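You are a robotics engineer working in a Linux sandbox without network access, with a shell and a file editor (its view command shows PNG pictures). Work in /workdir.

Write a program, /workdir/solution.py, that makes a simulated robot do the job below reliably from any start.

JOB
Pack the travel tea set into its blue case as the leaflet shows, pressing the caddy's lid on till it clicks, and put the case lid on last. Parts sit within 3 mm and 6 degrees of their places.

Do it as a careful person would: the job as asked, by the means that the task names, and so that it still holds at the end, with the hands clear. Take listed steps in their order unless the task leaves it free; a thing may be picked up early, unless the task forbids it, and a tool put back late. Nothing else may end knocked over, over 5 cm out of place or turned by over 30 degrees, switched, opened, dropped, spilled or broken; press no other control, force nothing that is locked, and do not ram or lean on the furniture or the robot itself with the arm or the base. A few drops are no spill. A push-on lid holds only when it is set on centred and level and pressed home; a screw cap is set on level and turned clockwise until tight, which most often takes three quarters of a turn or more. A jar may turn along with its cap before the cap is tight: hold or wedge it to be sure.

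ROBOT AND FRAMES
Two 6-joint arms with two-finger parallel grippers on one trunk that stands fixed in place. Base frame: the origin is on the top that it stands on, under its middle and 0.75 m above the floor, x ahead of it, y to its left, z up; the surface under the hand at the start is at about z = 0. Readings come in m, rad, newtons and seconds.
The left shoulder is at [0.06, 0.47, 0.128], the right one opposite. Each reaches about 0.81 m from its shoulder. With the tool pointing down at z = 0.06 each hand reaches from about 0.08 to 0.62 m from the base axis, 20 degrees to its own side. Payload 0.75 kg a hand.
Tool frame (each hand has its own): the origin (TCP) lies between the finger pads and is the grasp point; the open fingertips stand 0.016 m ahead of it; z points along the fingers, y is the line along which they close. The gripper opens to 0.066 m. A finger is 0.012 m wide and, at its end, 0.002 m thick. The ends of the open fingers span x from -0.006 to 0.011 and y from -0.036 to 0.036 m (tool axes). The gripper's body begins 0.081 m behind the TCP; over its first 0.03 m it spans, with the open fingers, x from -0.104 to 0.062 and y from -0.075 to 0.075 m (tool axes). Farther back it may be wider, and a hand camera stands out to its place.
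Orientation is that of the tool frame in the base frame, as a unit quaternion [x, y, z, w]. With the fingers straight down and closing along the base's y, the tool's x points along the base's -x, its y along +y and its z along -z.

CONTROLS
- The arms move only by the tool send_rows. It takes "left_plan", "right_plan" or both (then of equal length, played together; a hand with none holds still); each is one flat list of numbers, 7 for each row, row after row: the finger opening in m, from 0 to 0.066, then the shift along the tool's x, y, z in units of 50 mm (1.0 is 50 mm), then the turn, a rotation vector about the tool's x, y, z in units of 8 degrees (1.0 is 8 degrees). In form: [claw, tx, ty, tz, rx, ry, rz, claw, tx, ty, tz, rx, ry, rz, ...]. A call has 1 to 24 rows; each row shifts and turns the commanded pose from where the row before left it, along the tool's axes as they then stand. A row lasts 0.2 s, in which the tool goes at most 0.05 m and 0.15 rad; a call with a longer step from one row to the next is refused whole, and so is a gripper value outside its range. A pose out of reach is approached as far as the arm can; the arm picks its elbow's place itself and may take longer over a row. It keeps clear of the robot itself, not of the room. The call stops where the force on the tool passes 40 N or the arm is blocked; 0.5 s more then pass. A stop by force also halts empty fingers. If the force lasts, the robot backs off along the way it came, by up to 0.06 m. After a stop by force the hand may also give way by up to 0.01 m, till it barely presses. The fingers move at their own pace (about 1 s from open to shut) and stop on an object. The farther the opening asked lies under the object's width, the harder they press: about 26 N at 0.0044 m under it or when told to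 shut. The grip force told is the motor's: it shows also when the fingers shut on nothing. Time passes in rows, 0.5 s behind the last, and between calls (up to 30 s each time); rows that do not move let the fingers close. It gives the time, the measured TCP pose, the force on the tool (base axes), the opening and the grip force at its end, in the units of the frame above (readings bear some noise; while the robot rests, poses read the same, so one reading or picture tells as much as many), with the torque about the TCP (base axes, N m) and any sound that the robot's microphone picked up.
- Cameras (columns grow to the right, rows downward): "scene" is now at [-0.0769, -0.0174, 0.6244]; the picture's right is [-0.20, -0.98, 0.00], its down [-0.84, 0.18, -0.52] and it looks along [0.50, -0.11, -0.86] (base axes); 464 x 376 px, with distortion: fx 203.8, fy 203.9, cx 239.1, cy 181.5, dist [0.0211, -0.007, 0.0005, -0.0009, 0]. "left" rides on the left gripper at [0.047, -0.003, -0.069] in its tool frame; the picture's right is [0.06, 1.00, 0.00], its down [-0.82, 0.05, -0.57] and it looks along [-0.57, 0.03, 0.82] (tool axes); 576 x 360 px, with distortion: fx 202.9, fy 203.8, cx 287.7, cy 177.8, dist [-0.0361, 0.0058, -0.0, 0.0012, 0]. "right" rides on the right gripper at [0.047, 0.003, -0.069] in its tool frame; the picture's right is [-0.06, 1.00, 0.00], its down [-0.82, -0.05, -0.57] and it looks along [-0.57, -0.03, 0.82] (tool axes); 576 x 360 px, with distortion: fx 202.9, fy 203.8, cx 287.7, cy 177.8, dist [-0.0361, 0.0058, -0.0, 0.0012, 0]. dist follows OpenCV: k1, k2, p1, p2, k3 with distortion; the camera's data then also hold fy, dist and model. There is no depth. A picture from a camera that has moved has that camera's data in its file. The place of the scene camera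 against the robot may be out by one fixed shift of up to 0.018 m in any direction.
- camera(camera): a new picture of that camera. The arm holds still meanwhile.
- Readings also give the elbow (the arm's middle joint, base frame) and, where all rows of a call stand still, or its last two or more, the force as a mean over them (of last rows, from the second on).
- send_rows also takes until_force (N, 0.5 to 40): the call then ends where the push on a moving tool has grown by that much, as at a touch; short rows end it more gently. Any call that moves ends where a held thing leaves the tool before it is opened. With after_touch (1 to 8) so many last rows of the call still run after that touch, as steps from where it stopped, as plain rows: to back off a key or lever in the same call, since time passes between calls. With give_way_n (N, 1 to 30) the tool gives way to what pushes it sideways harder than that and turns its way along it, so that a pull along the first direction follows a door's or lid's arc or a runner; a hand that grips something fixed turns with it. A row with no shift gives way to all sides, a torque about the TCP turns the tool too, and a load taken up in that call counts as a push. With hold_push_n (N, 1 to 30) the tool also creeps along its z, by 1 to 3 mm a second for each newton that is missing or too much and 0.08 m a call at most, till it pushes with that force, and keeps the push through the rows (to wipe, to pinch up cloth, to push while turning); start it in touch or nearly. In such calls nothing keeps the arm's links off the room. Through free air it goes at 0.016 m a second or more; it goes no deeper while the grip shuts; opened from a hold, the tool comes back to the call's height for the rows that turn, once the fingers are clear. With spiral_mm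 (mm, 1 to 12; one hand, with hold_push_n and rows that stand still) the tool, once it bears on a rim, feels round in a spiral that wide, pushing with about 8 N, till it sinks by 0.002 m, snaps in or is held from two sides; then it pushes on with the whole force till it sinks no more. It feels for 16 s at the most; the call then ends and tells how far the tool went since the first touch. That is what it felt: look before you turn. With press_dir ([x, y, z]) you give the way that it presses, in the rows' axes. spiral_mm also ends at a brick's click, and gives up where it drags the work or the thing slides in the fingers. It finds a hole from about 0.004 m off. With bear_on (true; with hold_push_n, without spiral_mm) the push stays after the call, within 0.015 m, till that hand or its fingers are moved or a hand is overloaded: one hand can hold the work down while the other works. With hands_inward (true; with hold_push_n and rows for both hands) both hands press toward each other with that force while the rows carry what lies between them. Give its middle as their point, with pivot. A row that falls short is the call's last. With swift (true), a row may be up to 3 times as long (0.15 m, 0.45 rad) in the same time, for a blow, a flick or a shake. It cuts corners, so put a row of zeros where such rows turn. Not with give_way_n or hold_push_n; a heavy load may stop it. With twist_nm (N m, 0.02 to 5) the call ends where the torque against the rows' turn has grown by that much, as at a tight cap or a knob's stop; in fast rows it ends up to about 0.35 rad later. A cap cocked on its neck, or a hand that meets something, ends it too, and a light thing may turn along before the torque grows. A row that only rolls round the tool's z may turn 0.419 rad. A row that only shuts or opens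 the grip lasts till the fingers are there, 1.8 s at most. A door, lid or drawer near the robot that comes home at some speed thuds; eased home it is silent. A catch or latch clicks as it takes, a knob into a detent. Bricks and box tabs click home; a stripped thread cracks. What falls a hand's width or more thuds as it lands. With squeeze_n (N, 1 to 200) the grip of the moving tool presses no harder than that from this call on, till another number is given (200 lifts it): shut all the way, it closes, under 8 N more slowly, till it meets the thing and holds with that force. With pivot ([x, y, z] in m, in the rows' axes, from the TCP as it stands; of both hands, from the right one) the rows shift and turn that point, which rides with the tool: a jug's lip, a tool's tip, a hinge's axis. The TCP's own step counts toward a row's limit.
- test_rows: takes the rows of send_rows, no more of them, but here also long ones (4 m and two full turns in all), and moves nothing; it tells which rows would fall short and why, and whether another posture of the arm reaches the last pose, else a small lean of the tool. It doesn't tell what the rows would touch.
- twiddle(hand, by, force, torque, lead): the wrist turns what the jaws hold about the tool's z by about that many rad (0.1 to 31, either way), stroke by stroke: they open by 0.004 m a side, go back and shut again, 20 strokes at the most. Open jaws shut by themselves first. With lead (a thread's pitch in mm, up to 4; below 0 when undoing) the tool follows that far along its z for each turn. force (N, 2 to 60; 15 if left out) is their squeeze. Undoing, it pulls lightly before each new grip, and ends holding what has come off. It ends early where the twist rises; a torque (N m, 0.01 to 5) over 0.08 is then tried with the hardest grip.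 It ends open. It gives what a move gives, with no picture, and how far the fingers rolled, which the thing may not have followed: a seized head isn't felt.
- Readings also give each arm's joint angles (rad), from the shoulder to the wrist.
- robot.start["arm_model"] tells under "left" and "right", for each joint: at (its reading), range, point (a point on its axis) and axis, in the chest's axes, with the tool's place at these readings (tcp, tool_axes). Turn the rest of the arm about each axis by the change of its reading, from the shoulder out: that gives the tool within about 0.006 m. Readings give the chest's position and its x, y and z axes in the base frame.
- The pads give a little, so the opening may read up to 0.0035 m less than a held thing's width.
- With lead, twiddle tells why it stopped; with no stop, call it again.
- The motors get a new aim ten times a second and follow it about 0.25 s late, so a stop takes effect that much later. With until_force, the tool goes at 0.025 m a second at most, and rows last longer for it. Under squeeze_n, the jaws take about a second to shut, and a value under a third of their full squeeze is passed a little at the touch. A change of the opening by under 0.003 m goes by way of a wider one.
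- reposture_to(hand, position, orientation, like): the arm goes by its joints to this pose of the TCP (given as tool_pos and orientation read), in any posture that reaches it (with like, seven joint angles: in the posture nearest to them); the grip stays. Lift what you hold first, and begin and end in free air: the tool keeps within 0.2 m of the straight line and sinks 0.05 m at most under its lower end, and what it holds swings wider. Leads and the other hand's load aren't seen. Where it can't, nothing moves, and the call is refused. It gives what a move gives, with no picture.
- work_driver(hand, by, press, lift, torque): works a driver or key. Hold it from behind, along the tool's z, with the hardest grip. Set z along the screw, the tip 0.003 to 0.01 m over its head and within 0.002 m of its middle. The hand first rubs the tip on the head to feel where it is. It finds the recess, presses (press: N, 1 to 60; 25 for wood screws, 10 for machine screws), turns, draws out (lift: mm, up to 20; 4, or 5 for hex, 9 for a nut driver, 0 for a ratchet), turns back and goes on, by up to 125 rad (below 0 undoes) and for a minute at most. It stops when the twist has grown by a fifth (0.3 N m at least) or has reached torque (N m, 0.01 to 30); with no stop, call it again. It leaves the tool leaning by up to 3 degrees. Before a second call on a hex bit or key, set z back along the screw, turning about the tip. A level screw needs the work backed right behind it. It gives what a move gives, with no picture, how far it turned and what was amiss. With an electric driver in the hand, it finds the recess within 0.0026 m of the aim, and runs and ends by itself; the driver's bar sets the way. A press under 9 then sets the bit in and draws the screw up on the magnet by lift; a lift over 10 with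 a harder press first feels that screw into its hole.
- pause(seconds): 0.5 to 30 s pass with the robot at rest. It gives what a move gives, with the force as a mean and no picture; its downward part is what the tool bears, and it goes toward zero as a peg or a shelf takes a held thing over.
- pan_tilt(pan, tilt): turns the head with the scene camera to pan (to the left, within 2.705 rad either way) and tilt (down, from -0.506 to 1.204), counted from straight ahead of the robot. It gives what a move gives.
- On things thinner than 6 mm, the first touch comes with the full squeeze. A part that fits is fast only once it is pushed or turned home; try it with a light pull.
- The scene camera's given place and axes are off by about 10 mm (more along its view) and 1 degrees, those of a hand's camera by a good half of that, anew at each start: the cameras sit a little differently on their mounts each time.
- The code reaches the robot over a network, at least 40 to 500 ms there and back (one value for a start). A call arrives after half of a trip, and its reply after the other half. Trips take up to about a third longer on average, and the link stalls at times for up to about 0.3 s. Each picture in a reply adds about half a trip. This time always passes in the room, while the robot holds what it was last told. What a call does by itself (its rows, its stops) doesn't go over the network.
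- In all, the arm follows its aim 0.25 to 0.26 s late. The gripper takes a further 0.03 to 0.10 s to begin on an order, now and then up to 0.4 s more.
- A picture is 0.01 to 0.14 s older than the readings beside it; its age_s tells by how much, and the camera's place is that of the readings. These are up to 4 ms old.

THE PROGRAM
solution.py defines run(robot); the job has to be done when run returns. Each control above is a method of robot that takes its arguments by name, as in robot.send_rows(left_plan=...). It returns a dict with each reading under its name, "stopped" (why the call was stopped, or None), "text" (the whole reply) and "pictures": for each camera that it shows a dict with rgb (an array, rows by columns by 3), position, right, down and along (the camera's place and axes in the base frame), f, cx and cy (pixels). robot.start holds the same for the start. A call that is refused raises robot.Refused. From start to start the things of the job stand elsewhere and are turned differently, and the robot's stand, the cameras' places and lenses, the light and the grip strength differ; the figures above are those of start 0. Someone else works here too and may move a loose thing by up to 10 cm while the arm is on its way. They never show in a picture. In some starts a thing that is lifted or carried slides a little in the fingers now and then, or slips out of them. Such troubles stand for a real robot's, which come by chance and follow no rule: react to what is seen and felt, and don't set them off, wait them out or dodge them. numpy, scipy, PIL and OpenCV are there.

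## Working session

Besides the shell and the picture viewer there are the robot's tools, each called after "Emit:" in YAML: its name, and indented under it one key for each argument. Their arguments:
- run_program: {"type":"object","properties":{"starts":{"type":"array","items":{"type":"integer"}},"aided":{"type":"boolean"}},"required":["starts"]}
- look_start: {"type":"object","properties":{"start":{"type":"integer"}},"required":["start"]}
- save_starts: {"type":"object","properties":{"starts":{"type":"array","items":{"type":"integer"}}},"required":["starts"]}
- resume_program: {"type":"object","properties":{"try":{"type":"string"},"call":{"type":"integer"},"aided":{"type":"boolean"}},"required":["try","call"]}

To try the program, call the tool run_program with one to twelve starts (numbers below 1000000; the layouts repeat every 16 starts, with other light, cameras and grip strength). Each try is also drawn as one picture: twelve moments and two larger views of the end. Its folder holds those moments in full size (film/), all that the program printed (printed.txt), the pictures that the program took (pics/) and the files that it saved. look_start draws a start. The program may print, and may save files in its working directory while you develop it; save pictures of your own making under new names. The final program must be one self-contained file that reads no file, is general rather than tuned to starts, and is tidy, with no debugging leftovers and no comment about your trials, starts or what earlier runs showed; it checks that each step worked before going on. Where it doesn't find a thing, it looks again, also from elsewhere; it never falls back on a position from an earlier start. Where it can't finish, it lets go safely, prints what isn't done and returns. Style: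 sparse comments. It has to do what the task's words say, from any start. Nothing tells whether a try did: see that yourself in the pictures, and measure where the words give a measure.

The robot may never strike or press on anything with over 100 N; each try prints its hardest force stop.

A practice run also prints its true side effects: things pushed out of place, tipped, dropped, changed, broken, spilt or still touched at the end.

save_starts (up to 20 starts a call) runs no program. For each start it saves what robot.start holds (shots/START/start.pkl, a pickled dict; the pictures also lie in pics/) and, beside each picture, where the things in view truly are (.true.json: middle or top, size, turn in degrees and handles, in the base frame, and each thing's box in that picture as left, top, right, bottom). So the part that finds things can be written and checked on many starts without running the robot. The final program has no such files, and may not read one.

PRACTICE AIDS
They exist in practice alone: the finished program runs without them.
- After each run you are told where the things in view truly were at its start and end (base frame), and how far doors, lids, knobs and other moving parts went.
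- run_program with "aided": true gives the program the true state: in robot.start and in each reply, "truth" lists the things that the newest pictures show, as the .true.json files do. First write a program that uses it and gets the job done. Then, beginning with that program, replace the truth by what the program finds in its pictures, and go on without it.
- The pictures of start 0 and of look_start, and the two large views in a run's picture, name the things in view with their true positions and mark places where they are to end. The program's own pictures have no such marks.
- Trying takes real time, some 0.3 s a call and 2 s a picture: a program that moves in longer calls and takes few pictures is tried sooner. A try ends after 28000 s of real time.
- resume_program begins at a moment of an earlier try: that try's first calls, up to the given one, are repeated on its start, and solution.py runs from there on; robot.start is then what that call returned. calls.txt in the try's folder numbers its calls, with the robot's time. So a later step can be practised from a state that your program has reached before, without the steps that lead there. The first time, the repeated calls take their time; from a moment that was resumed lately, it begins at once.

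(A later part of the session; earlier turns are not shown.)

```bash
cd /workdir && cat src/40_vision.py src/45_search.py src/50_calib.py
```

```text
# ---------------------------------------------------------------- vision

BOARD_TOP = 0.009
SURE = 0.25
RESTING = (0.01, 0.01, 0.004, 0.2, 0.2, 0.2)
SIGHT_STEPS = np.r_[np.arange(1.5, 30, 1.5), np.arange(30, 200, 2.5)] * MM


def in_sight(points, view, things):
    """Which points the picture shows, with the fingers and these things in the way."""
    seen = view.shows(view.project(points))
    rays = unit(view.pose.p - points)
    for thing in pieces(things):
        offset = thing.middle - points
        along = (offset * rays).sum(1)
        bound = thing.shape.bound
        near = np.flatnonzero(seen & (along > -bound) & ((offset ** 2).sum(1) - along ** 2 < bound ** 2))
        if len(near):
            steps = np.maximum(along[near] - bound, 0)[:, None] + SIGHT_STEPS[SIGHT_STEPS < 2 * bound]
            seen[near] = thing.distance(points[near, None] + steps[..., None] * rays[near, None]).min(1) > -0.7 * MM
    return seen


def outline(thing, view, others, lines=None):
    """The thing's visible edge points, their pixels and the edges' normals in the picture."""
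    edges = (lines or thing.shape.edges)(thing.pose.inv()(view.pose.p))
    points, tangents = thing.pose(edges[:, :3]), edges[:, 3:] @ thing.pose.R.T
    seen = in_sight(points, view, [thing, *others])
    points, tangents = points[seen], tangents[seen]
    uv = view.project(points)
    along = unit(view.project(points + 1e-4 * tangents) - uv)
    return points, uv, np.stack([-along[:, 1], along[:, 0]], -1)


def doubled(n):
    return np.stack([n[..., 0] ** 2 - n[..., 1] ** 2, 2 * n[..., 0] * n[..., 1]], -1)


def edge_offsets(view, uv, normals, reach):
    """How far along each normal the nearest clear edge lies, and how clear it is (0 to 1)."""
    s = np.arange(-reach - 1.5, reach + 1.6, 0.5)
    profile = sample(view.light, uv[:, None] + normals[:, None] * s[:, None])
    (slope, contrast), s = steepness(profile[:, 2:], profile[:, :-2]), s[1:-1]
    clarity = contrast ** 2 / (contrast ** 2 + view.grain ** 2)
    peaks = (slope[:, 1:-1] >= slope[:, 2:]) & (slope[:, 1:-1] >= slope[:, :-2])
    merit = peaks * (clarity * contrast ** 0.3 * np.exp(-(s / reach) ** 2))[:, 1:-1]
    i, k = np.arange(len(uv)), merit.argmax(1) + 1
    a, b, c = slope[i, k - 1], slope[i, k], slope[i, k + 1]
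    offsets = s[k] + np.clip(0.25 * (a - c) / np.minimum(a - 2 * b + c, -1e-9), -0.25, 0.25)
    facing = (sample(view.edge_map, uv + normals * offsets[:, None]) * doubled(normals)).sum(1)
    return offsets, clarity[i, k] * peaks[i, k - 1] * ramp(facing / (0.01 + clarity[i, k]), 0.0, 0.4)


def fit(thing, views, others=(), spread=(0.02, 0.02, 0.02, 0.4, 0.4, 0.4), reaches=(6, 4, 3, 2, 1.5, 1.5), play=0.6):
    """Draws the shape onto the edges in the views. Each view may be off by about play pixels."""
    start, middle = thing.pose, thing.middle
    prior = np.diag(np.r_[1 / np.array(spread, float) ** 2, np.full(2 * len(views), 1 / play ** 2)])
    x = np.zeros(len(prior))
    for reach in reaches:
        J, offsets, weights = [], [], []
        for k, view in enumerate(views):
            points, uv, normals = outline(thing, view, others)
            if len(points):
                gain = np.stack([((view.project(points + 1e-5 * e) - uv) * normals).sum(1) / 1e-5 for e in np.eye(3)], -1)
                offset, clarity = edge_offsets(view, uv + x[6 + 2 * k:8 + 2 * k], normals, reach)
                rows = np.zeros((len(points), len(x)))
                rows[:, :3], rows[:, 3:6], rows[:, 6 + 2 * k:8 + 2 * k] = gain, np.cross(points - thing.middle, gain), normals
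                J.append(rows), offsets.append(offset), weights.append(clarity)
        if not J:
            return Thing(thing.shape, start)
        J, offsets, weights = np.vstack(J), np.concatenate(offsets), np.concatenate(weights)
        step = np.zeros(len(x))
        for _ in range(4):
            misfit = offsets - J @ step
            robust = weights / (1 + (misfit / (0.25 * reach + 0.1)) ** 2) / (0.5 + 0.25 * reach) ** 2
            information = J.T * robust @ J
            step = np.linalg.solve(information + prior, J.T * robust @ offsets - prior @ x)
        x += step
        R = rot(x[3:6]) @ start.R
        thing = thing.at(Pose(middle + x[:3] - R @ thing.shape.middle, R))
    thing.support = weights @ np.exp(-((offsets - J @ step) / 0.6) ** 2)
    thing.score = thing.support / (len(weights) + 10)
    thing.covariance = np.linalg.inv(information + prior)[:6, :6]
    return thing


TURNS = np.arange(0, 360, 2) * DEG


def grid(radius, step):
    g = np.arange(-int(radius / step), int(radius / step) + 1) * step
    offsets = np.stack(np.meshgrid(g, g, [0.0]), -1).reshape(-1, 3)
    return offsets[norm(offsets, axis=1) <= radius + 1e-9]


def colour_match(thing, views, others, offsets=np.zeros((1, 3))):
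    total, count = np.zeros(len(offsets)), 0.0
    for view in views:
        for colour, spots in thing.shape.paint:
            points = thing.pose(spots)
            points = points[in_sight(points, view, [thing, *others])]
            if len(points):
                total += sample(view.colours[colour], view.project(points + offsets[:, None])).sum(1) / len(spots)
                count += len(points) / len(spots)
    return total / (count + 0.05)


def edge_match(thing, views, others, offsets=np.zeros((1, 3)), lines=None):
    total, count = np.zeros(len(offsets)), 10
    for view in views:
        points, _, n = outline(thing, view, others, lines)
        if len(points):
            total += (sample(view.edge_map, view.project(points + offsets[:, None])) * doubled(n)).sum((1, 2))
            count += len(points)
    return total / count


def best_views(thing, views, others, count=4):
    """The views that show most of the thing from nearest."""
    points = thing.hull[::7]
    shares = [in_sight(points, view, others).mean() for view in views]
    ranked = sorted(zip(shares, views), key=lambda sv: -sv[0] ** 2 / norm(sv[1].pose.p - thing.middle))
    return [view for share, view in ranked[:count] if share > 0.25]


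def resting(shape, spot, R, level):
    """The pose with this turn that has the part's top over the spot and its lowest point that high above it."""
    pose = Pose(-R @ (shape.middle if abs(R[2, 2]) < 0.5 else 2 * shape.middle), R)
    return pose.shifted(spot + (level - pose(shape.hull)[:, 2].min()) * UP)


def postures(shape, spot):
    """Ways to rest: upright on the table or the board, leaning on the board's edge, or fallen over."""
    if shape is CASE_LID:
        return [resting(shape, spot, rot_z(a), 6 * MM) for a in np.arange(0, 180, 6) * DEG]
    poses = [resting(shape, spot, np.eye(3), level) for level in (0, BOARD_TOP)]
    poses += [resting(shape, spot, rot(19 * DEG * way), 0) for way in RING[::5]]
    if shape.height > shape.radius * 1.5:
        poses += [resting(shape, spot, rot(np.pi / 2 * way), BOARD_TOP / 2) for way in RING[::2]]
    return poses


def likely_spots(shape, views, others, places, count):
    """The places where the shape's colours, and for round parts their rims, gather in the views."""
    colour, weight, weights = np.zeros(len(places)), np.full(len(places), 0.5), []
    for view in views:
        seen = in_sight(places + shape.height * UP, view, others) / (0.1 + norm(places - view.pose.p, axis=1)) ** 2 / 6
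        values = [sample(view.colours[name], view.project(places[:, None] + spots[::2] + 5 * MM * UP)).mean(1) for name, spots in shape.paint]
        colour, weight = colour + seen * (values[0] if shape is CASE_LID else np.max(values, 0)), weight + seen
        weights.append(seen)
    merit = colour / weight
    keep = np.flatnonzero(merit > 0.2)
    places, merit = places[keep], merit[keep]
    if shape is not CASE_LID and len(keep):
        rim, rims = shape.top[::2] + 5 * MM * UP, np.zeros(len(keep))
        for view, seen in zip(views, weights):
            uv = view.project(places[:, None] + rim)
            along = unit(np.roll(uv, 1, 1) - np.roll(uv, -1, 1))
            rims -= seen[keep] * (sample(cv2.GaussianBlur(view.edge_map, (0, 0), 1.2), uv) * doubled(along)).sum(2).mean(1)
        merit *= 0.03 + np.maximum(rims / weight[keep], 0)
    spots = []
    while len(spots) < count and merit.any():
        spots.append(places[merit.argmax()])
        merit[(norm(places - spots[-1], axis=1) < 0.85 * shape.bound) & (places[:, 2] == spots[-1][2])] = 0
    return spots


def judge(thing, views, others):
    """Sets the thing's score from its edges, its colours and how it rests."""
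    low = thing.hull[:, 2].min()
    afloat = max(min([low - BOARD_TOP] + [o.distance(thing.hull).min() for o in others if isinstance(o.shape, Group)]), -low, 0)
    thing.score *= np.sqrt(ramp(colour_match(thing, views, others)[0], 0.1, 0.75)) * ramp(afloat, 9 * MM, 3 * MM)
    return thing


def identify(shape, spot, views, others):
    """The best fit of the shape about this spot."""
    poses = postures(shape, spot)
    views = best_views(Thing(shape, poses[0]), views, others)
    offsets = grid(0.05, 6 * MM) if shape is CASE_LID else grid(0.016, 2.5 * MM)
    ranked = []
    for pose in poses:
        thing = Thing(shape, pose)
        merit = edge_match(thing, views, others, offsets) + (3 if shape is CASE_LID else 0.4) * colour_match(thing, views, others, offsets)
        ranked.append((merit.max(), thing.at(pose.shifted(offsets[merit.argmax()]))))
    chosen = {max(ranked[:2], key=lambda entry: entry[0])[1], *(t for _, t in sorted(ranked, key=lambda entry: -entry[0])[:2])}
    reaches = (12, 9, 6, 4, 3, 2, 1.5) if shape is CASE_LID else (4, 3, 2, 2, 1.5, 1.5)
    return max((judge(fit(thing, views, others, RESTING, reaches), views, others) for thing in chosen), key=lambda t: t.score)


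def lying(thing):
    return thing.pose.tilt > 40 * DEG


def spun(thing, angle):
    return thing.at(thing.pose @ upright(0, 0, 0, angle))


def silhouettes(view, clouds):
    mask = np.zeros(view.rgb.shape[:2], np.uint8)
    for points in clouds:
        if view.pose.inv()(points)[:, 2].min() > 0.01:
            cv2.fillConvexPoly(mask, cv2.convexHull(np.clip(view.project(points), -3000, 3000).round().astype(np.int32)), 1)
    return cv2.dilate(mask, np.ones((3, 3), np.uint8))


def spout_merit(pot, views, others):
    """For each turn, how well the spout's edges and its colour beside the body show."""
    root, tip, radius = Teapot.SPOUT
    probes = np.vstack([tip + t * (root - tip) + 0.7 * radius * RING[::10] for t in (0, 0.15, 0.3)])
    points = np.array([spun(pot, a).pose(probes) for a in TURNS])
    mint = [pot.pose(TEAPOT.body)] + [o.hull for o in pieces(others) if o.shape in (CUP, TEAPOT_LID)]
    total, weight = np.zeros(len(TURNS)), np.full(len(TURNS), 4.0)
    for view in views:
        uv = view.project(points)
        w = in_sight(points.reshape(-1, 3), view, others).reshape(uv.shape[:2]) * (1 - sample(silhouettes(view, mint), uv))
        w = w * 0.2 / norm(view.pose.p - pot.middle)
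        total, weight = total + (w * sample(view.colours["mint"], uv)).sum(1), weight + w.sum(1)
    return total / weight + [edge_match(spun(pot, a), views, others, lines=TEAPOT.spout_edges)[0] for a in TURNS]


def label_merit(caddy, views, others):
    """For each turn, how well a pale label on that side of the red caddy fits."""
    ways = np.stack([np.cos(TURNS), np.sin(TURNS), 0 * TURNS], -1)
    evidence, weight = np.zeros(len(TURNS)), np.full(len(TURNS), 0.3)
    for view, height in product(views, (30 * MM, 35 * MM, 40 * MM)):
        points = caddy.pose(ways * CADDY.radius + height * UP)
        rays = view.pose.p - points
        facing = (unit(rays) * (ways @ caddy.pose.R.T)).sum(1)
        w = in_sight(points, view, others) * ramp(facing, 0.08, 0.4) * 0.2 / norm(rays, axis=1)
        evidence, weight = evidence + w * (1 - 2 * sample(view.colours["red"], view.project(points))), weight + w
    return np.where(np.abs(wrap(TURNS[:, None] - TURNS)) < 63 * DEG, 1, -1) @ (evidence / weight) / 25


def oriented(thing, views, others):
    """Turns the teapot's x axis to its spout and the caddy's to its label."""
    if thing.shape not in (TEAPOT, CADDY):
        return thing
    views = best_views(thing, views, others, 6)
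    merit = (spout_merit if thing.shape is TEAPOT else label_merit)(thing, views, others)
    DBG.merit = merit #dbg
    good = TURNS[merit > merit.max() - 0.15]
    best = TURNS[merit.argmax()] if thing.shape is TEAPOT else np.angle(np.exp(1j * good).sum())
    thing = spun(thing, best)
    thing.doubt = np.abs(wrap(good - best)).max()
    return fit(thing, views, others, RESTING, (2, 1.5, 1.5)) if thing.shape is TEAPOT and views else thing


def search(wanted, views, others, places):
    """Finds as many of the wanted shapes as it can; the best fit wins each place."""
    wanted, candidates, found = list(wanted), [], []
    for shape in dict.fromkeys(wanted):
        rivals = sum(other.paint[0][0] == shape.paint[0][0] for other in wanted)
        candidates += [identify(shape, spot, views, others) for spot in likely_spots(shape, views, others, places, 2 * rivals + 3)]
    DBG.cands = candidates #dbg
    for thing in sorted(candidates, key=lambda t: -t.score):
        free = all(other.distance(thing.hull).min() > -3 * MM and (other.shape is CASE or norm(other.middle - thing.middle) > 0.03)
                   for other in pieces([*found, *others]))
        if thing.shape in wanted and thing.score > SURE and free:
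            wanted.remove(thing.shape)
            found.append(thing)
    return found


def find_flat(guess, views, others, turn=12):
    """Slides and turns the board, the leaflet or the case over the table till it matches."""
    views, offsets, best = best_views(guess, views, others, 8), grid(0.13, 6 * MM), (-1, None)
    for yaw in np.arange(-turn, turn + 1, 4) * DEG:
        thing = guess.at(Pose(guess.pose.p, rot_z(yaw) @ guess.pose.R))
        merit = colour_match(thing, views, others, offsets)
        if merit.max() > best[0]:
            best = merit.max(), thing.at(thing.pose.shifted(offsets[merit.argmax()]))
    return fit(best[1], views, others, (0.01, 0.01, 0.001, 0.003, 0.003, 0.05), (7, 5, 4, 3, 2, 1.5))


# ---------------------------------------------------------------- calibration

CASE_TOP = 0.037


def spot_case(view, centre, radius, yaws):
    """Coarse search for the six dark pockets."""
    light = cv2.GaussianBlur(np.log(view.rgb[..., :2].mean(2).astype(np.float32) + 8), (0, 0), 1.5)
    probes = np.array([np.vstack([circle(0.3 * r, -0.01, x, y)[::10, :3], circle(r + 6 * MM, 0, x, y)[::5, :3]])
                       for x, y, r in Case.POCKETS])
    offsets, best = grid(radius, 6 * MM), (-np.inf, None)
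    for yaw in yaws:
        pose = upright(centre[0], centre[1], CASE_TOP, yaw)
        uv = view.project(pose(probes) + offsets[:, None, None])
        seen, values = view.shows(uv), sample(light, uv)
        contrast = np.clip(np.sort(values[..., 4:], -1)[..., 2] - values[..., :4].mean(-1), -0.7, 0.9)
        scores = np.where(seen[..., :4].all(-1) & (seen[..., 4:].sum(-1) > 5), contrast, 0.2).sum(1)
        if scores.max() > best[0]:
            best = scores.max(), pose.shifted(offsets[scores.argmax()])
    return best[1]


def fit_case(view, guess):
    case = fit(Thing(CASE, guess), [view], spread=(0.02, 0.02, 0.02, 0.07, 0.07, 0.1), reaches=(10, 8, 6, 4, 3, 2, 1.5, 1.5), play=0.01)
    return case if case.score > 0.42 and case.support > 90 else None


def calibrate(sightings):
    """Fits the arms' hidden errors, and the case's place, to (view, case as seen in it) pairs."""
    arms = list({view.arm: None for view, _ in sightings})
    measured = []
    for view, case in sightings:
        lever = np.eye(6)
        lever[:3, 3:] = np.cross(np.eye(3), case.pose.p - view.pose.p).T
        noise = case.covariance + lever * np.repeat([0.35 * MM, 0.0016], 3) ** 2 @ lever.T
        measured.append((view, case.pose, np.linalg.inv(np.linalg.cholesky(noise))))

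    def residuals(x):
        case = upright(x[0], x[1], CASE_TOP, x[2])
        fitted = dict(zip(arms, x[3:].reshape(-1, 18) * CALIBRATION_SPREAD))
        out = [x[3:]]
        for view, seen, whiten in measured:
            c = fitted[view.arm]
            camera = view.arm.true_tool(view.q, c) @ view.arm.true_mount(c)
            out.append(whiten @ (view.pose @ camera.inv() @ case).minus(seen))
        return np.concatenate(out)

    first = sightings[0][1].pose
    x = np.r_[first.p[:2], first.yaw, np.concatenate([arm.calibration / CALIBRATION_SPREAD for arm in arms])]
    x = least_squares(residuals, x, x_scale="jac", max_nfev=10).x
    x = least_squares(residuals, x, x_scale="jac", loss="cauchy", f_scale=3, max_nfev=20).x
    DBG.res = residuals(x)[len(x) - 3:].reshape(-1, 6) #dbg
    for arm, c in zip(arms, x[3:].reshape(-1, 18)):
        arm.calibration = c * CALIBRATION_SPREAD
        tops = [(view, case, case.pose(CASE.paint[1][1])) for view, case in sightings if view.arm is arm]
        arm.beige = np.median(np.vstack([sample(view.tints, view.project(top))[in_sight(top, view, [])] for view, _, top in tops]), 0)
    return upright(x[0], x[1], CASE_TOP, x[2])


def first_sight_of_case(views):
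    for view in views:
        coarse = spot_case(view, view.pose.p, 0.25, np.arange(-40, 41, 8) * DEG)
        case = fit_case(view, spot_case(view, coarse.p, 0.02, coarse.yaw + np.arange(-6, 7, 3) * DEG))
        if case:
            return case.pose
    return None


def calibrate_on(views, guess):
    """Calibrates on these pictures, first from rough sightings, then from close ones. Gives the case's pose."""
    for rough in (True, False):
        near = [spot_case(view, guess.p, 0.05, guess.yaw + np.arange(-8, 9, 4) * DEG) if rough else guess for view in views]
        sightings = [(view, case) for view, case in zip(views, map(fit_case, views, near)) if case]
        if not sightings:
            raise Trouble("the case is not to be seen")
        guess = calibrate(sightings)
        for view in views:
            view.place()
    DBG.say('calibrated', len(sightings), np.abs(DBG.res).max()) #dbg
    return guess
```

```bash
cd /workdir && cat src/60_plan.py src/65_table.py
```

```text
# ---------------------------------------------------------------- planning

Handling = namedtuple("Handling", "contact tips width entry")
# height at which the pads touch, height of the fingertips, width there, and how deep the part goes into its place
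HANDLING = {shape: Handling(*np.array(measures) * MM) for shape, measures in {
    TEAPOT: (37, 28, 57, 19), STRAINER: (43, 38, 51, 36), TEAPOT_LID: (23, 14.5, 15.6, 7), CUP: (38, 26, 45, 19),
    CADDY: (45, 34, 45, 19), CADDY_LID: (8, 2.5, 46, 10), CASE_LID: (113, 101, 12, 11)}.items()}
Plan = namedtuple("Plan", "cost arm grip goal direct")
YAWS = np.arange(0, 360, 15) * DEG
HOVER = 12 * MM
BODY = np.array([(x, y, -h) for x in (-20, 20) for y in np.linspace(-75, 75, 9) for h in (78, 102)]
                + [(x, y, -h) for x in (40, 62) for y in (-22, 0, 22) for h in (72, 105)]
                + [(x, y, -h) for x in (-45, -70, -95, -118) for y in (-25, 0, 25) for h in (95, 145)]
                + [(x, y, -h) for x, y, _ in 35 * RING[::5] for h in (130, 170, 210, 240)]) * MM
ROBOT = [Thing(Post(*post), Pose()) for post in (
    ((0, 0, 0), (0, 0, 0.05), 0.04), ((0, 0, 0), (-0.04, 0, 0.6), 0.022),
    ((0.06, 0.47, -0.05), (0.06, 0.47, 0.08), 0.085), ((0.06, -0.47, -0.05), (0.06, -0.47, 0.08), 0.085))]

HAND_RODS = [Thing(Post(*post), Pose()) for post in (
    ((0, 0, -0.03), (0, 0, -0.25), 0.036), ((0, -0.06, -0.09), (0, 0.06, -0.09), 0.024), ((0.04, 0, -0.105), (-0.095, 0, -0.12), 0.032))]


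def hand_points(opening):
    sections = [[np.interp(h, FINGER[:, 0], FINGER[:, k]) for k in range(3)] for h in np.array([-17, -11, -4, 4, 14, 25, 38, 52, 66]) * MM]
    fingers = [(PAD + x * w, side * (opening / 2 + y), -h) for h, w, t in sections for side in (-1, 1) for x in (-1, 0, 1) for y in (0, t)]
    return np.vstack([fingers, BODY])


def gaps(points, obstacles, within=0.03):
    """Distances from the points to the table and to each obstacle that comes near."""
    out = [points[:, 2].min()]
    for thing in pieces(obstacles):
        near = points[norm(points - thing.middle, axis=1) < thing.shape.bound + within]
        if len(near):
            out.append(thing.distance(near).min())
    return np.array(out)


def wide_opening(shape):
    return min(FULL_OPEN, HANDLING[shape].width + (16 * MM if HANDLING[shape].width > 0.03 else 24 * MM))


def slack_opening(shape):
    return min(FULL_OPEN, HANDLING[shape].width + 8 * MM)


def grip_pose(shape, yaw, pitch):
    """The tool's pose in the part's frame."""
    contact, tips = HANDLING[shape][:2]
    overlap = np.clip((contact - tips - 5.5 * MM * abs(np.sin(pitch))) / np.cos(pitch), 4 * MM, 14 * MM)
    return tool_pose(contact * UP, yaw, pitch) @ Pose((-PAD, 0, overlap - TIP))


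def way_in(pose):
    return pose.axis if pose.tilt < 40 * DEG else UP


def overlap(part, tool):
    """How far the fingertips reach past the part's top."""
    way = way_in(part.pose)
    return (part.hull @ way).max() - tool((PAD, 0, TIP)) @ way


def slides(part, tool):
    """Poses that a part may have slid or swung to in the fingers."""
    pad = tool((PAD, 0, TIP / 2))
    swings = [Pose(pad, rot(a * DEG * tool.R[:, 1])) @ Pose(-pad) for a in (-12, 0, 12)]
    return [part.at((swing @ part.pose).raised(-drop * MM)) for swing in swings for drop in (0, 5, 10)]


def pitches(part):
    if lying(part):
        return np.array([-60, -50, -40, 40, 50, 60]) * DEG
    return np.array([-16, -8, 0, 8, 16] if part.shape is CADDY_LID else [-27, -18, -9, 0, 9, 18, 27]) * DEG


def grip_costs(arm, part, tilts, opening, rise, obstacles, landmarks=None):
    """How awkward it is to have the hand on the part there, for each pitch and yaw of the grip."""
    costs = np.full((len(tilts), len(YAWS)), np.inf)
    points, way, mount = hand_points(opening), way_in(part.pose), arm.true_mount()
    obstacles = [o for o in pieces(obstacles) if o.distance(part.middle) < 0.25]
    for (i, pitch), (j, yaw) in product(enumerate(tilts), enumerate(YAWS)):
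        if part.shape is CASE_LID and abs(np.cos(yaw)) > 0.01 or part.shape is TEAPOT and abs(np.cos(yaw)) < 0.6:
            continue
        tool = part.pose @ grip_pose(part.shape, yaw, pitch)
        top = tool.shifted(rise * way)
        if abs(tool.R[2, 1]) > 0.5 or not (arm.reaches(tool, 6 * MM) and arm.reaches(top, 3 * MM)):
            continue
        clear = gaps(np.vstack([tool(points) + step * way for step in (0, 0.012, 0.03)]), obstacles)
        if clear.min() < 0.5 * MM:
            continue
        q = arm.joints_for(tool)
        costs[i, j] = (6 * ramp(clear, 12 * MM, 0) ** 2).sum() + (pitch / (20 * DEG)) ** 2 + (lean(-tool.axis) ** 2).sum() * 3
        costs[i, j] += ramp(arm.stretch(top), 0.56, REACH) ** 2 + 2 * ramp(abs(q[5]), 2.2, 3.0) ** 2
        if landmarks is not None:
            x, y, z = (top @ mount).inv()(landmarks).T
            costs[i, j] += 2 * ramp(np.mean((y > -0.85 * z) & (y < -0.15 * z) & (np.abs(x) < 1.3 * z)), 0.35, 0.05)
    return costs


def best_carry(pick, place, turns):
    """The cheapest grip for a carry: cost, pitch index, yaw index, and the turn in yaw steps added at the goal."""
    total = np.array([pick + np.roll(place, -turn, axis=1) for turn in turns])
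    k, i, j = np.unravel_index(total.argmin(), total.shape)
    return total[k, i, j], i, j, turns[k]


def route(arm, target, obstacles):
    """Way points up, across and down to the target, as low as is clear."""
    start, points = arm.pose, hand_points(max(arm.opening, arm.width))
    if arm.load:
        points = np.vstack([points, arm.load.hull])
    for height in np.arange(0.06 if arm.load else 0.1, 0.36, 0.012):
        a, b = (pose.raised(max(height - pose.p[2], 0)) for pose in (start, target))
        path = [arm.eased(pose) for pose in [a, *arm.line(a, b, 0.02)]]
        if all(gaps(pose(points), obstacles).min() > 0.016 for pose in path):
            return [a, b, target]
    raise Trouble(f"the {arm.name} arm finds no clear way")


def vantage(arm, point, distance, yaw, pitch=0.0, roll=0.0):
    """The tool pose that shows the point above the fingers in the hand's picture."""
    camera = tool_pose(np.zeros(3), yaw, pitch, roll) @ arm.true_mount()
    return tool_pose(point - camera(distance * unit(np.array([0, -0.4, 1]))), yaw, pitch, roll)


# ---------------------------------------------------------------- the table

ORDER = [TEAPOT, STRAINER, TEAPOT_LID, CUP, CUP, CUP, CUP, CADDY, CADDY_LID, CASE_LID]
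POCKET_OF = {TEAPOT: [(0, -np.pi / 2)], CADDY: [(1, np.pi)], CUP: [(2, 0), (3, 0), (4, 0), (5, 0)]}
STACKED_ON = {STRAINER: (TEAPOT, 20 * MM), TEAPOT_LID: (STRAINER, 40 * MM), CADDY_LID: (CADDY, 52 * MM)}
RELAY_COST = 5.0


def without(shapes, things):
    shapes = list(shapes)
    for thing in things:
        shapes.remove(thing.shape)
    return shapes


class Table:
    """What is known of the things, and how best to carry them. Slots and packed parts are in the case's frame."""

    def __init__(self, arms):
        self.arms = arms
        self.case, self.board = None, None
        self.fixed, self.loose, self.packed = list(ROBOT), [], []

    def set_case(self, pose):
        self.case = Thing(Group([Thing(CASE, Pose()), *self.packed]), upright(*pose.p[:2], CASE_TOP, pose.yaw))

    def to_do(self):
        return without(ORDER, self.packed)

    def missing(self):
        return without(ORDER, self.packed + self.loose)

    def obstacles(self, but=None):
        return [thing for thing in [self.case, self.board, *self.fixed, *self.loose] if thing and thing is not but]

    def screens(self, but=None):
        """What may hide a thing from a camera."""
        return [thing for thing in self.obstacles(but) if thing is not self.board and thing not in ROBOT]

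    def slots(self, shape):
        if shape is CASE_LID:
            return [upright(0, 0, Case.LEDGE)]
        if shape in STACKED_ON:
            below, height = STACKED_ON[shape]
            return [part.pose.raised(height) for part in self.packed if part.shape is below]
        slots = [upright(*Case.POCKETS[k, :2], Case.FLOOR, yaw) for k, yaw in POCKET_OF[shape]]
        return [slot for slot in slots if all(norm(part.pose.p - slot.p) > 0.02 for part in self.packed)]

    def places(self, centre=(0.25, 0.0), radius=0.56):
        """Where a part may rest: on the table, on the case or in its pockets."""
        places = grid(radius, 6 * MM) + [centre[0], centre[1], 0]
        places = places[(places[:, 0] > -0.03) & (places[:, 0] < 0.56)]
        for thing in self.fixed:
            places = places[(thing.distance(places + 0.02 * UP) > 0.012) & (thing.distance(places + 0.06 * UP) > 0.0)]
        over = (np.abs(self.case.pose.inv()(places)[:, :2]) < Case.INSERT).all(1)
        return np.vstack([places[~over], places[over] + (CASE_TOP - 5 * MM) * UP, places[over] + (CASE_TOP + Case.FLOOR) * UP])

    def levelled(self, thing):
        """Takes a part that stands wholly on or off the board as upright. A lying one gets a level y axis."""
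        on_board = self.board.distance(thing.pose(RING * 0.018) * [1, 1, 0] + (BOARD_TOP - 2 * MM) * UP) < 0
        flat = on_board.all() or not on_board.any()
        if thing.shape is not CASE_LID and thing.pose.tilt < (8 if flat else 4) * DEG:
            top = thing.shape.height * UP
            return thing.at(upright(*(thing.pose(top) - top), thing.pose.yaw))
        if lying(thing) and thing.shape is not TEAPOT:
            thing = spun(thing, np.arctan2(thing.pose.R[2, 1], thing.pose.R[2, 0]))
            thing.doubt = np.pi if thing.shape is CADDY else 0.0
        return thing

    def discover(self, shapes, views, places):
        found = search(shapes, views, self.screens(), places[::5] if shapes == [CASE_LID] else places)
        self.loose += [self.levelled(oriented(thing, views, self.screens() + [t for t in found if t is not thing])) for thing in found]
        DBG.say('  discover', *[f'{t.shape.name}:{t.score:.2f}' for t in found], *[t.pose.p * 1000 for t in found if len(found) == 1]) #dbg
        return bool(found)

    def pick_costs(self, arm, part, tilts, but):
        return grip_costs(arm, part, tilts, wide_opening(part.shape), 0.03, self.obstacles(but))

    def place_costs(self, arm, part, goal, tilts):
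        rise = HANDLING[part.shape].entry + HOVER + (0.065 if part.shape is CASE_LID else 0)
        landmarks = None if part.shape is CASE_LID else self.case.pose(CASE.lines[::9, :3])
        return grip_costs(arm, part.at(goal), tilts, slack_opening(part.shape), rise, self.obstacles(part), landmarks)

    def free_spots(self, part, count):
        """Clear places on the board, near the middle between the arms."""
        spots = self.board.pose(grid(0.35, 0.015))
        spots = spots[(np.abs(self.board.pose.inv()(spots)[:, :2]) < BOARD.half - 0.035).all(1)]
        room = np.min([o.distance(spots + h * UP) for o in self.screens(part) for h in (0.008, 0.025, 0.05)], 0)
        merit = np.minimum(room, 0.07) - 0.3 * np.maximum(np.max([norm(spots - a.shoulder, axis=1) for a in self.arms], 0) - 0.54, 0)
        merit[room < part.shape.radius + 8 * MM] = -np.inf
        chosen = []
        while len(chosen) < count and np.isfinite(merit.max()):
            chosen.append(upright(*spots[merit.argmax()]))
            merit[norm(spots - chosen[-1].p, axis=1) < 0.05] = -np.inf
        return chosen

    def plan(self, part):
        """The best carry to the part's slot, or to a free spot from which the next grip gets there."""
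        shape, slot, every = part.shape, self.slots(part.shape)[0], list(range(len(YAWS)))
        turns = {TEAPOT: [0], CADDY: [0], CASE_LID: [0, len(YAWS) // 2]}.get(shape, every)
        tilts, level = pitches(part), pitches(part.at(slot))
        pick = {arm: self.pick_costs(arm, part, tilts, part) for arm in self.arms}
        place = {arm: self.place_costs(arm, part, self.case.pose @ slot, level) for arm in self.arms}

        def option(arm, carry, where, extra, direct):
            cost, i, j, turn = carry
            return Plan(cost + extra, arm, grip_pose(shape, YAWS[j], tilts[i]), where @ upright(0, 0, 0, YAWS[turn]), direct)

        plans = [option(arm, best_carry(pick[arm], place[arm], turns), slot, 0, True) for arm in self.arms if not lying(part)]
        if shape is not CASE_LID and min([p.cost for p in plans], default=np.inf) > RELAY_COST + 3:
            for spot in self.free_spots(part, 3):
                drop = {arm: self.place_costs(arm, part, spot, tilts) for arm in self.arms}
                again = {arm: self.pick_costs(arm, part.at(spot), level, part) for arm in self.arms}
                for turn in every:
                    onward = min(best_carry(np.roll(again[a], -turn, axis=1), place[a], turns)[0] for a in self.arms)
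                    plans += [option(arm, best_carry(pick[arm], drop[arm], [turn]), spot, onward + RELAY_COST, False) for arm in self.arms]
        best = min(plans, key=lambda p: p.cost, default=None)
        if best is None or not np.isfinite(best.cost):
            raise Trouble(f"neither hand can get the {shape.name} to its place")
        return best

    def choose(self, shape):
        """The part for the next slot; of the cups, the one that serves the later slots best too."""
        parts = [thing for thing in self.loose if thing.shape is shape]
        if len(parts) == 1:
            return parts[0]
        level, every = pitches(Thing(shape, Pose())), list(range(len(YAWS)))
        picks = [[self.pick_costs(arm, part, level, part) for arm in self.arms] for part in parts]
        places = [[self.place_costs(arm, parts[0], self.case.pose @ slot, level) for arm in self.arms] for slot in self.slots(shape)[:len(parts)]]
        cost = np.array([[min(RELAY_COST + 6, *(best_carry(a, b, every)[0] for a, b in zip(pick, place))) for pick in picks] for place in places])
        cost -= 20 * np.array([part.hull[:, 2].min() > 1.5 * BOARD_TOP for part in parts])
        order = min(permutations(range(len(parts))), key=lambda o: cost[range(len(cost)), o] @ 0.9 ** np.arange(len(cost)))
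        return parts[order[0]]
```

```bash
cd /workdir && cat src/70_task.py
```

```text
# ---------------------------------------------------------------- the job

# x, y, z, yaw and pitch of the tool for pictures that cover each arm's side of the table
SURVEY = {"right": [(0.32, -0.09, 0.24, 50, -5), (0.17, -0.08, 0.27, 10, -15), (0.28, -0.36, 0.3, 0, -15), (0.35, -0.23, 0.29, 80, -15)],
          "left": [(0.36, 0.33, 0.27, 0, -15), (0.17, 0.27, 0.27, -10, -15), (0.13, 0.08, 0.27, -80, -15), (0.31, 0.14, 0.25, -45, -10)]}
ROUND_THE_CASE = [(55, 5, 0), (130, 0, -15), (-20, 10, 15)]
STEADY = (2 * MM, 2 * MM, 2 * MM, 0.012, 0.012, 0.02)
NEARBY = (3 * MM, 3 * MM, 3 * MM, 0.07, 0.07, 0.07)
CERTAIN = 10 * DEG
TRIES = 10


def refined(thing, views, others):
    """The thing, turned anew where these views show its spout or label well."""
    turned = thing if lying(thing) else oriented(thing, views, others)
    return turned if turned.doubt < CERTAIN else thing


class Packer:
    def __init__(self, robot):
        self.arms = [Arm(robot, "right"), Arm(robot, "left")]
        self.table = Table(self.arms)
        self.active = self.arms[0]
        self.origin = None
        self.case_lost = False

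    def other(self, arm):
        return self.arms[1 - self.arms.index(arm)]

    def nearest(self, point):
        return min(self.arms, key=lambda arm: norm(arm.shoulder - point))

    # ---- moving and looking

    def in_the_way(self, arm):
        other = self.other(arm)
        return self.table.obstacles() + ([part.at(other.pose @ part.pose) for part in [other.load, *HAND_RODS]] if other.load else [])

    def go(self, arm, target):
        for _ in range(3):
            if arm.move(*route(arm, target, self.in_the_way(arm))):
                return
            if arm.reply["stopped"]:
                break
        raise Trouble(f"the {arm.name} arm was held up on its way")

    def park(self, arm):
        target = tool_pose((0.22, -0.4 * arm.side, 0.28), 0.4 * arm.side)
        if norm(arm.pose.p - target.p) > 0.03 and not arm.load:
            self.go(arm, target)

    def travel(self, arm, target):
        self.park(self.other(arm))
        self.active = arm
        self.go(arm, target)

    def look_from(self, arm, poses, count=None):
        """Pictures from those of these poses that the arm can get to."""
        views = []
        for pose in map(arm.eased, poses):
            if len(views) != count and arm.reaches(pose, -MM) and gaps(pose(hand_points(FULL_OPEN)), self.in_the_way(arm)).min() > 0.022:
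                self.travel(arm, pose)
                views.append(arm.look())
        return views

    def look_round(self, arm, point, distance, angles, count=None):
        return self.look_from(arm, [vantage(arm, point, distance, yaw * arm.side, pitch, roll * arm.side)
                                    for yaw, pitch, roll in np.array(angles) * DEG], count)

    def survey(self, arm, shift=0.0):
        return self.look_from(arm, [tool_pose((x - shift, y, z + shift), yaw * DEG + 12 * shift * arm.side, pitch * DEG)
                                    for x, y, z, yaw, pitch in SURVEY[arm.name]])

    # ---- finding things

    def explore(self):
        table, views = self.table, []
        for arm in self.arms:
            guess = table.case and table.case.pose
            for shift in (0.0, 0.04, 0.02):
                views += self.survey(arm, shift)
                guess = guess or first_sight_of_case(views)
                if guess:
                    break
            else:
                raise Trouble("the case is not to be seen")
            table.set_case(calibrate_on(views, guess))
            table.loose = search([CASE_LID], views, [table.case], table.places()[::5])
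            views += self.look_round(arm, table.case.pose.p, 0.21, ROUND_THE_CASE)
        table.set_case(calibrate_on(views, table.case.pose))
        x, y, _ = table.case.pose.p
        table.board = find_flat(Thing(BOARD, upright(x, y, BOARD_TOP)), views, table.screens())
        table.fixed.append(find_flat(Thing(LEAFLET, Pose((x + 0.2, y, 0.138), rot_y(-60 * DEG))), views, table.screens()))
        places = table.places()
        table.discover(ORDER[:-1], views, places[places[:, 2] == 0])
        DBG.world(self) #dbg

    def hunt_case(self):
        for arm in self.arms:
            views = self.look_round(arm, self.table.case.pose.p, 0.32, ROUND_THE_CASE, 2)
            case = find_flat(self.table.case, views, self.table.screens(self.table.case), 32)
            if case.score > 0.33:
                self.table.set_case(case.pose)
                self.case_lost = False
                return
        raise Trouble("the case is not to be found")

    def hunt(self, shape):
        """Looks for a lost part: first about the hand that lost it, then all over."""
        table, arm, near = self.table, self.active, self.active.pose.p * [1, 1, 0]
        views = self.look_round(arm, near, 0.28, [(20, -10, 0), (100, -10, 0), (-50, -10, 0)])
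        for attempt in range(3):
            for slot in table.slots(shape):
                if any(self.inspect(Thing(shape, table.case.pose @ slot), view) for view in best_views(table.case, views, [], 1)):
                    return
            if table.discover([shape], views, table.places(near, 0.16) if attempt == 0 else table.places()):
                return
            if attempt < 2:
                views += self.survey(self.other(arm), 0.04 * attempt) + self.survey(arm, 0.04 * attempt)
        if not any(thing.shape is shape for thing in table.loose):
            raise Trouble(f"the {shape.name} is not to be found")

    def look_at_part(self, part, views):
        """Measures a loose part anew. If it has moved, it is looked for in the last picture."""
        table, others = self.table, self.table.screens(part)
        seen = judge(fit(part, views, others, (4 * MM, 4 * MM, 3 * MM, 0.1, 0.1, 0.1)), views[-1:], others)
        if seen.score < 0.42:
            again = identify(part.shape, part.pose(2 * part.shape.middle) * [1, 1, 0], views[-1:], others)
            again = spun(again, part.pose.yaw - again.pose.yaw) if part.shape is not CASE_LID else seen
            if again.score > seen.score + 0.05 and not lying(again):
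                seen = again.at(again.pose)
                seen.doubt = part.doubt
        DBG.seen(views[-1].arm, 'look', part, seen, views[-1], others) #dbg
        if seen.score < SURE + 0.03 or norm(seen.middle - part.middle) > 8 * MM:
            table.loose.remove(part)
            table.discover([part.shape], views[-1:], table.places(part.middle, 0.13))
            raise Trouble(f"the {part.shape.name} is not where it was")
        seen = table.levelled(refined(seen, views, others))
        turn = norm(seen.pose.minus(part.pose)[3:])
        part.pose, part.doubt = seen.pose, seen.doubt
        return turn

    def study(self, part):
        """Looks closely from several sides till the spout or the label has been seen."""
        arm, views = self.nearest(part.middle), []
        for turn in (180, 60, 300):
            if part.doubt < CERTAIN or lying(part):
                return
            sides = [tool_pose(part.middle + rise * UP, part.pose.yaw + (turn + off) * DEG) for rise in (0.1, 0.15) for off in (0, 30, -30)]
            views += self.look_from(arm, sides, 1)
            if views:
                self.look_at_part(part, views)

    def sight_case(self, view, others):
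        """The case's pose as this picture has it."""
        case = self.table.case
        seen = fit(case, [view], others + self.table.screens(case), STEADY, (5, 3, 2, 1.5, 1.5), play=0.01)
        DBG.seen(view.arm, 'case', case, seen, view, others) #dbg
        if seen.score < 0.22:
            self.case_lost = True
            raise Trouble("the case is not where it was")
        return seen.pose

    # ---- picking up

    def descend(self, arm, target, step=4 * MM):
        """Goes gently to the target; gives by how much a touch kept the tool from it."""
        way, left = unit(target.p - arm.pose.p), np.inf
        for _ in range(5):
            arrived = arm.move(target, step=step, until_force=6)
            before, left = left, (target.p - arm.pose.p) @ way
            DBG.say('   down', arrived, arm.pose.minus(target)[:3] * 1000, arm.force) #dbg
            if arrived or before - left < 1.0 * MM:
                break
        return left

    def pick(self, arm, part, grip):
        shape, views = part.shape, []
        self.travel(arm, (part.pose @ grip).shifted(0.075 * way_in(part.pose)))
        for _ in range(2):
            views.append(arm.look())
            if self.look_at_part(part, views) > 15 * DEG:
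                raise Trouble(f"the {shape.name} is turned otherwise than it seemed")
            target, way = part.pose @ grip, way_in(part.pose)
            if len(views) == 1:
                arm.move(target.shifted((overlap(part, target) + 0.012) * way), step=0.015)
        arm.opening = wide_opening(shape)
        arm.settle(target.shifted((overlap(part, target) + 6 * MM) * way), 1.5 * MM)
        if self.descend(arm, target) > 5 * MM:
            raise Trouble(f"the fingers met something on the way to the {shape.name}")
        arm.settle(target, 1.2 * MM, 3)
        arm.set_opening(0)
        DBG.say('  grasp error', arm.pose.minus(target)[:3] * 1000, 'width', arm.width * 1000, arm.reply[arm.name + '_grip_force']) #dbg
        if abs(arm.width - HANDLING[shape].width + 1.5 * MM) > 5 * MM:
            raise Trouble(f"the fingers did not close on the {shape.name}")
        load = part.at(arm.pose.inv() @ part.pose)
        load.pose.p[1] -= load.pose(HANDLING[shape].contact * UP)[1]
        self.table.loose.remove(part)
        self.origin = part.pose
        arm.take(load)
        arm.move(arm.pose.raised(0.02), step=6 * MM)
        self.check_load(arm.look())

    def check_load(self, view):
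        """Measures how the part sits in the fingers."""
        load = view.arm.load
        held = load.at(view.tool @ load.pose)
        seen = fit(held, [view], (), NEARBY, (12, 8, 5, 3, 2, 1.5, 1.5), play=0.01)
        if seen.score < 0.45 or norm(seen.middle - held.middle) > 3 * MM:
            seen = max((fit(slid, [view], (), NEARBY, (8, 5, 3, 2, 1.5, 1.5), play=0.01) for slid in [seen, *slides(held, view.tool)]),
                       key=lambda t: t.score)
        seen = refined(seen, [view], ())
        DBG.seen(view.arm, 'hand', held, seen, view, ()) #dbg
        if seen.score > 0.2:
            load.pose = view.tool.inv() @ seen.pose
        return seen

    # ---- setting down

    def let_go(self, arm):
        """Opens the fingers and lifts them clear. Gives the part as it was left."""
        part = arm.load.at(arm.pose @ arm.load.pose)
        arm.load = None
        arm.set_opening(slack_opening(part.shape))
        arm.move(arm.pose.raised(overlap(part, arm.pose) + 0.012), step=6 * MM)
        arm.opening = FULL_OPEN
        arm.move(arm.pose.raised(0.025))
        return part

    def put_down(self, arm, goal):
        self.travel(arm, goal.raised(0.02) @ arm.load.pose.inv())
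        self.check_load(arm.look())
        target = goal @ arm.load.pose.inv()
        arm.settle(target.raised(8 * MM), 2 * MM)
        self.descend(arm, target.raised(-8 * MM), 3 * MM)
        self.table.loose.append(self.table.levelled(self.let_go(arm)))

    def aim(self, arm, goal):
        """The tool's pose that has its load at the goal."""
        if arm.load.shape is CASE_LID:
            return self.watch_case_lid(arm) @ goal @ arm.load.pose.inv()
        view = arm.look()
        return self.sight_case(view, [self.check_load(view)]) @ goal @ arm.load.pose.inv()

    def insert(self, arm, goal):
        shape = arm.load.shape
        entry = HANDLING[shape].entry
        if shape is CASE_LID:
            self.travel(arm, (self.table.case.pose @ goal).raised(entry + 0.08) @ arm.load.pose.inv())
            self.check_load(arm.look())
            above = self.table.case.pose @ goal @ arm.load.pose.inv()
            arm.settle(above.raised(entry + 0.075), 2 * MM)
            if self.descend(arm, above.raised(entry + HOVER), 5 * MM) > 6 * MM:
                raise Trouble("the case lid caught on something")
        else:
            self.travel(arm, (self.table.case.pose @ goal).raised(entry + HOVER) @ arm.load.pose.inv())
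        for attempt in range(6):
            for gap in (4 * MM, 2.5 * MM):
                target = self.aim(arm, goal)
                target = DBG.spoil(target, shape, attempt) #dbg
                arm.settle(target.raised(entry + gap), 0.7 * MM)
                DBG.say('  hover error', arm.pose.minus(target.raised(entry + gap)) * [1000, 1000, 1000, 57, 57, 57]) #dbg
            left = self.descend(arm, target.raised(-3 * MM), 3 * MM) - 3 * MM
            DBG.say('  left', left * 1000) #dbg
            if left > entry - 3 * MM and attempt > 0:
                arm.push(8, spiral_mm=3)
                left = (arm.pose.p - target.p)[2]
                DBG.say('  spiral', arm.pose.minus(target)[:3] * 1000, arm.force) #dbg
            if shape is CADDY_LID and left < entry - 3 * MM:
                arm.push(25)
                DBG.say('  pressed', arm.pose.minus(target)[:3] * 1000, arm.force) #dbg
                self.check_load(arm.look()) #dbg
                return self.let_go(arm)
            if left < 3 * MM:
                return self.let_go(arm)
            arm.move(target.raised(entry + HOVER), step=5 * MM)
        raise Trouble(f"the {shape.name} does not go in")

    def inspect(self, part, view):
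        """Looks whether the part sits in one of its slots; if so it counts as packed."""
        table, shape = self.table, part.shape
        seen = refined(fit(part, [view], table.screens(), NEARBY, (8, 5, 3, 2, 1.5, 1.5), play=0.01), [view], table.screens())
        DBG.seen(view.arm, 'set', part, seen, view, table.screens()) #dbg
        case = self.sight_case(view, [seen])
        local = case.inv() @ seen.pose
        part.pose, part.doubt = table.case.pose @ local, seen.doubt
        for slot in table.slots(shape):
            offset = local(shape.middle) - slot(shape.middle)
            turn = abs(wrap(local.yaw - slot.yaw)) if shape in (TEAPOT, CADDY) else 0
            if norm(offset) < 0.02: DBG.say('  seated', offset * 1000, local.tilt / DEG, turn / DEG) #dbg
            if seen.score > SURE and norm(offset[:2]) < 3 * MM and abs(offset[2]) < 3 * MM and local.tilt < 5.5 * DEG and turn < 4 * DEG:
                table.packed.append(part.at(upright(*local(2 * shape.middle)[:2], slot.p[2], local.yaw)))
                table.set_case(case)
                return True
        return False

    # ---- the case lid

    def views_under_lid(self, watcher):
        """Low pictures of the case's corner and end on the watching arm's side."""
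        views = []
        for x, yaw in ((-1, 50), (0, 100)):
            point = self.table.case.pose(np.r_[Case.INSERT * [x, -watcher.side], 0])
            for distance, pitch in ((0.19, 0), (0.21, 5), (0.24, 8)):
                found = self.look_round(watcher, point, distance, [(yaw, pitch, 0)])
                if found:
                    views += found
                    break
        if not views:
            raise Trouble("the case lid can't be watched")
        return views

    def measure_case_lid(self, watcher, lid):
        """The lid's pose, as the watcher sees it against the case."""
        views = self.views_under_lid(watcher)
        for _ in range(2):
            for view in views:
                view.place()
                view.pose = self.table.case.pose @ self.sight_case(view, [lid]).inv() @ view.pose
            before, lid = lid, fit(lid, views, [self.table.case], (3 * MM, 3 * MM, 3 * MM, 0.02, 0.02, 0.02), (8, 5, 3, 2, 1.5, 1.5), play=0.1)
            for view in views: DBG.seen(watcher, 'watch', before, lid, view, [self.table.case]) #dbg
        return lid

    def watch_case_lid(self, arm):
        lid = self.measure_case_lid(self.other(arm), self.check_load(arm.look()))
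        self.active = arm
        arm.load.pose = arm.pose.inv() @ lid.pose
        return self.table.case.pose

    def inspect_case_lid(self, arm, lid):
        self.table.loose.append(lid)
        lid.pose = self.measure_case_lid(self.other(arm), lid).pose
        local = self.table.case.pose.inv() @ lid.pose
        DBG.say('  seated', local.p * 1000, local.tilt / DEG, local.yaw / DEG) #dbg
        if norm(local.p - Case.LEDGE * UP) < 3 * MM and local.tilt < 1.5 * DEG:
            self.table.loose.remove(lid)
            self.table.packed.append(lid.at(local))
            self.table.set_case(self.table.case.pose)

    # ---- the steps

    def recover(self):
        """Puts back what is held and brings the open hands up."""
        for arm in self.arms:
            if arm.load:
                self.put_down(arm, self.origin)
            if arm.opening < arm.width - 2 * MM:
                arm.set_opening(arm.width + 0.01)
            if arm.opening < FULL_OPEN:
                arm.move(arm.pose.raised(0.06), step=0.01)
                arm.set_opening(FULL_OPEN)

    def pack(self, shape):
        table = self.table
        if self.case_lost:
            self.hunt_case()
        if shape in table.missing():
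            self.hunt(shape)
        if not any(thing.shape is shape for thing in table.loose):
            return
        part = table.choose(shape)
        self.study(part)
        plan = table.plan(part)
        DBG.plan(table, part, plan) #dbg
        self.pick(plan.arm, part, plan.grip)
        if not plan.direct:
            return self.put_down(plan.arm, plan.goal)
        part = self.insert(plan.arm, plan.goal)
        if shape is CASE_LID:
            return self.inspect_case_lid(plan.arm, part)
        if not self.inspect(part, plan.arm.look()):
            table.loose.append(table.levelled(part))
            raise Trouble(f"the {shape.name} does not sit right")

    def work(self):
        tries = {}
        while self.table.to_do():
            shape, left = self.table.to_do()[0], len(self.table.to_do())
            tries[left] = tries.get(left, 0) + 1
            if tries[left] > TRIES:
                return
            try:
                self.recover()
                DBG.checkpoint(self) #dbg
                self.pack(shape)
            except Trouble as trouble:
                print(trouble)

    def finish(self):
        self.recover()
        for arm in (self.active, self.other(self.active)):
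            self.park(arm)


def run(robot):
    packer = Packer(robot)
    for step in (packer.explore, packer.work, packer.finish):
        try:
            step()
        except Trouble as trouble:
            print(trouble)
    left = [shape.name for shape in packer.table.to_do()]
    print("Not packed: " + ", ".join(left) if left else "The tea set is packed.")
```

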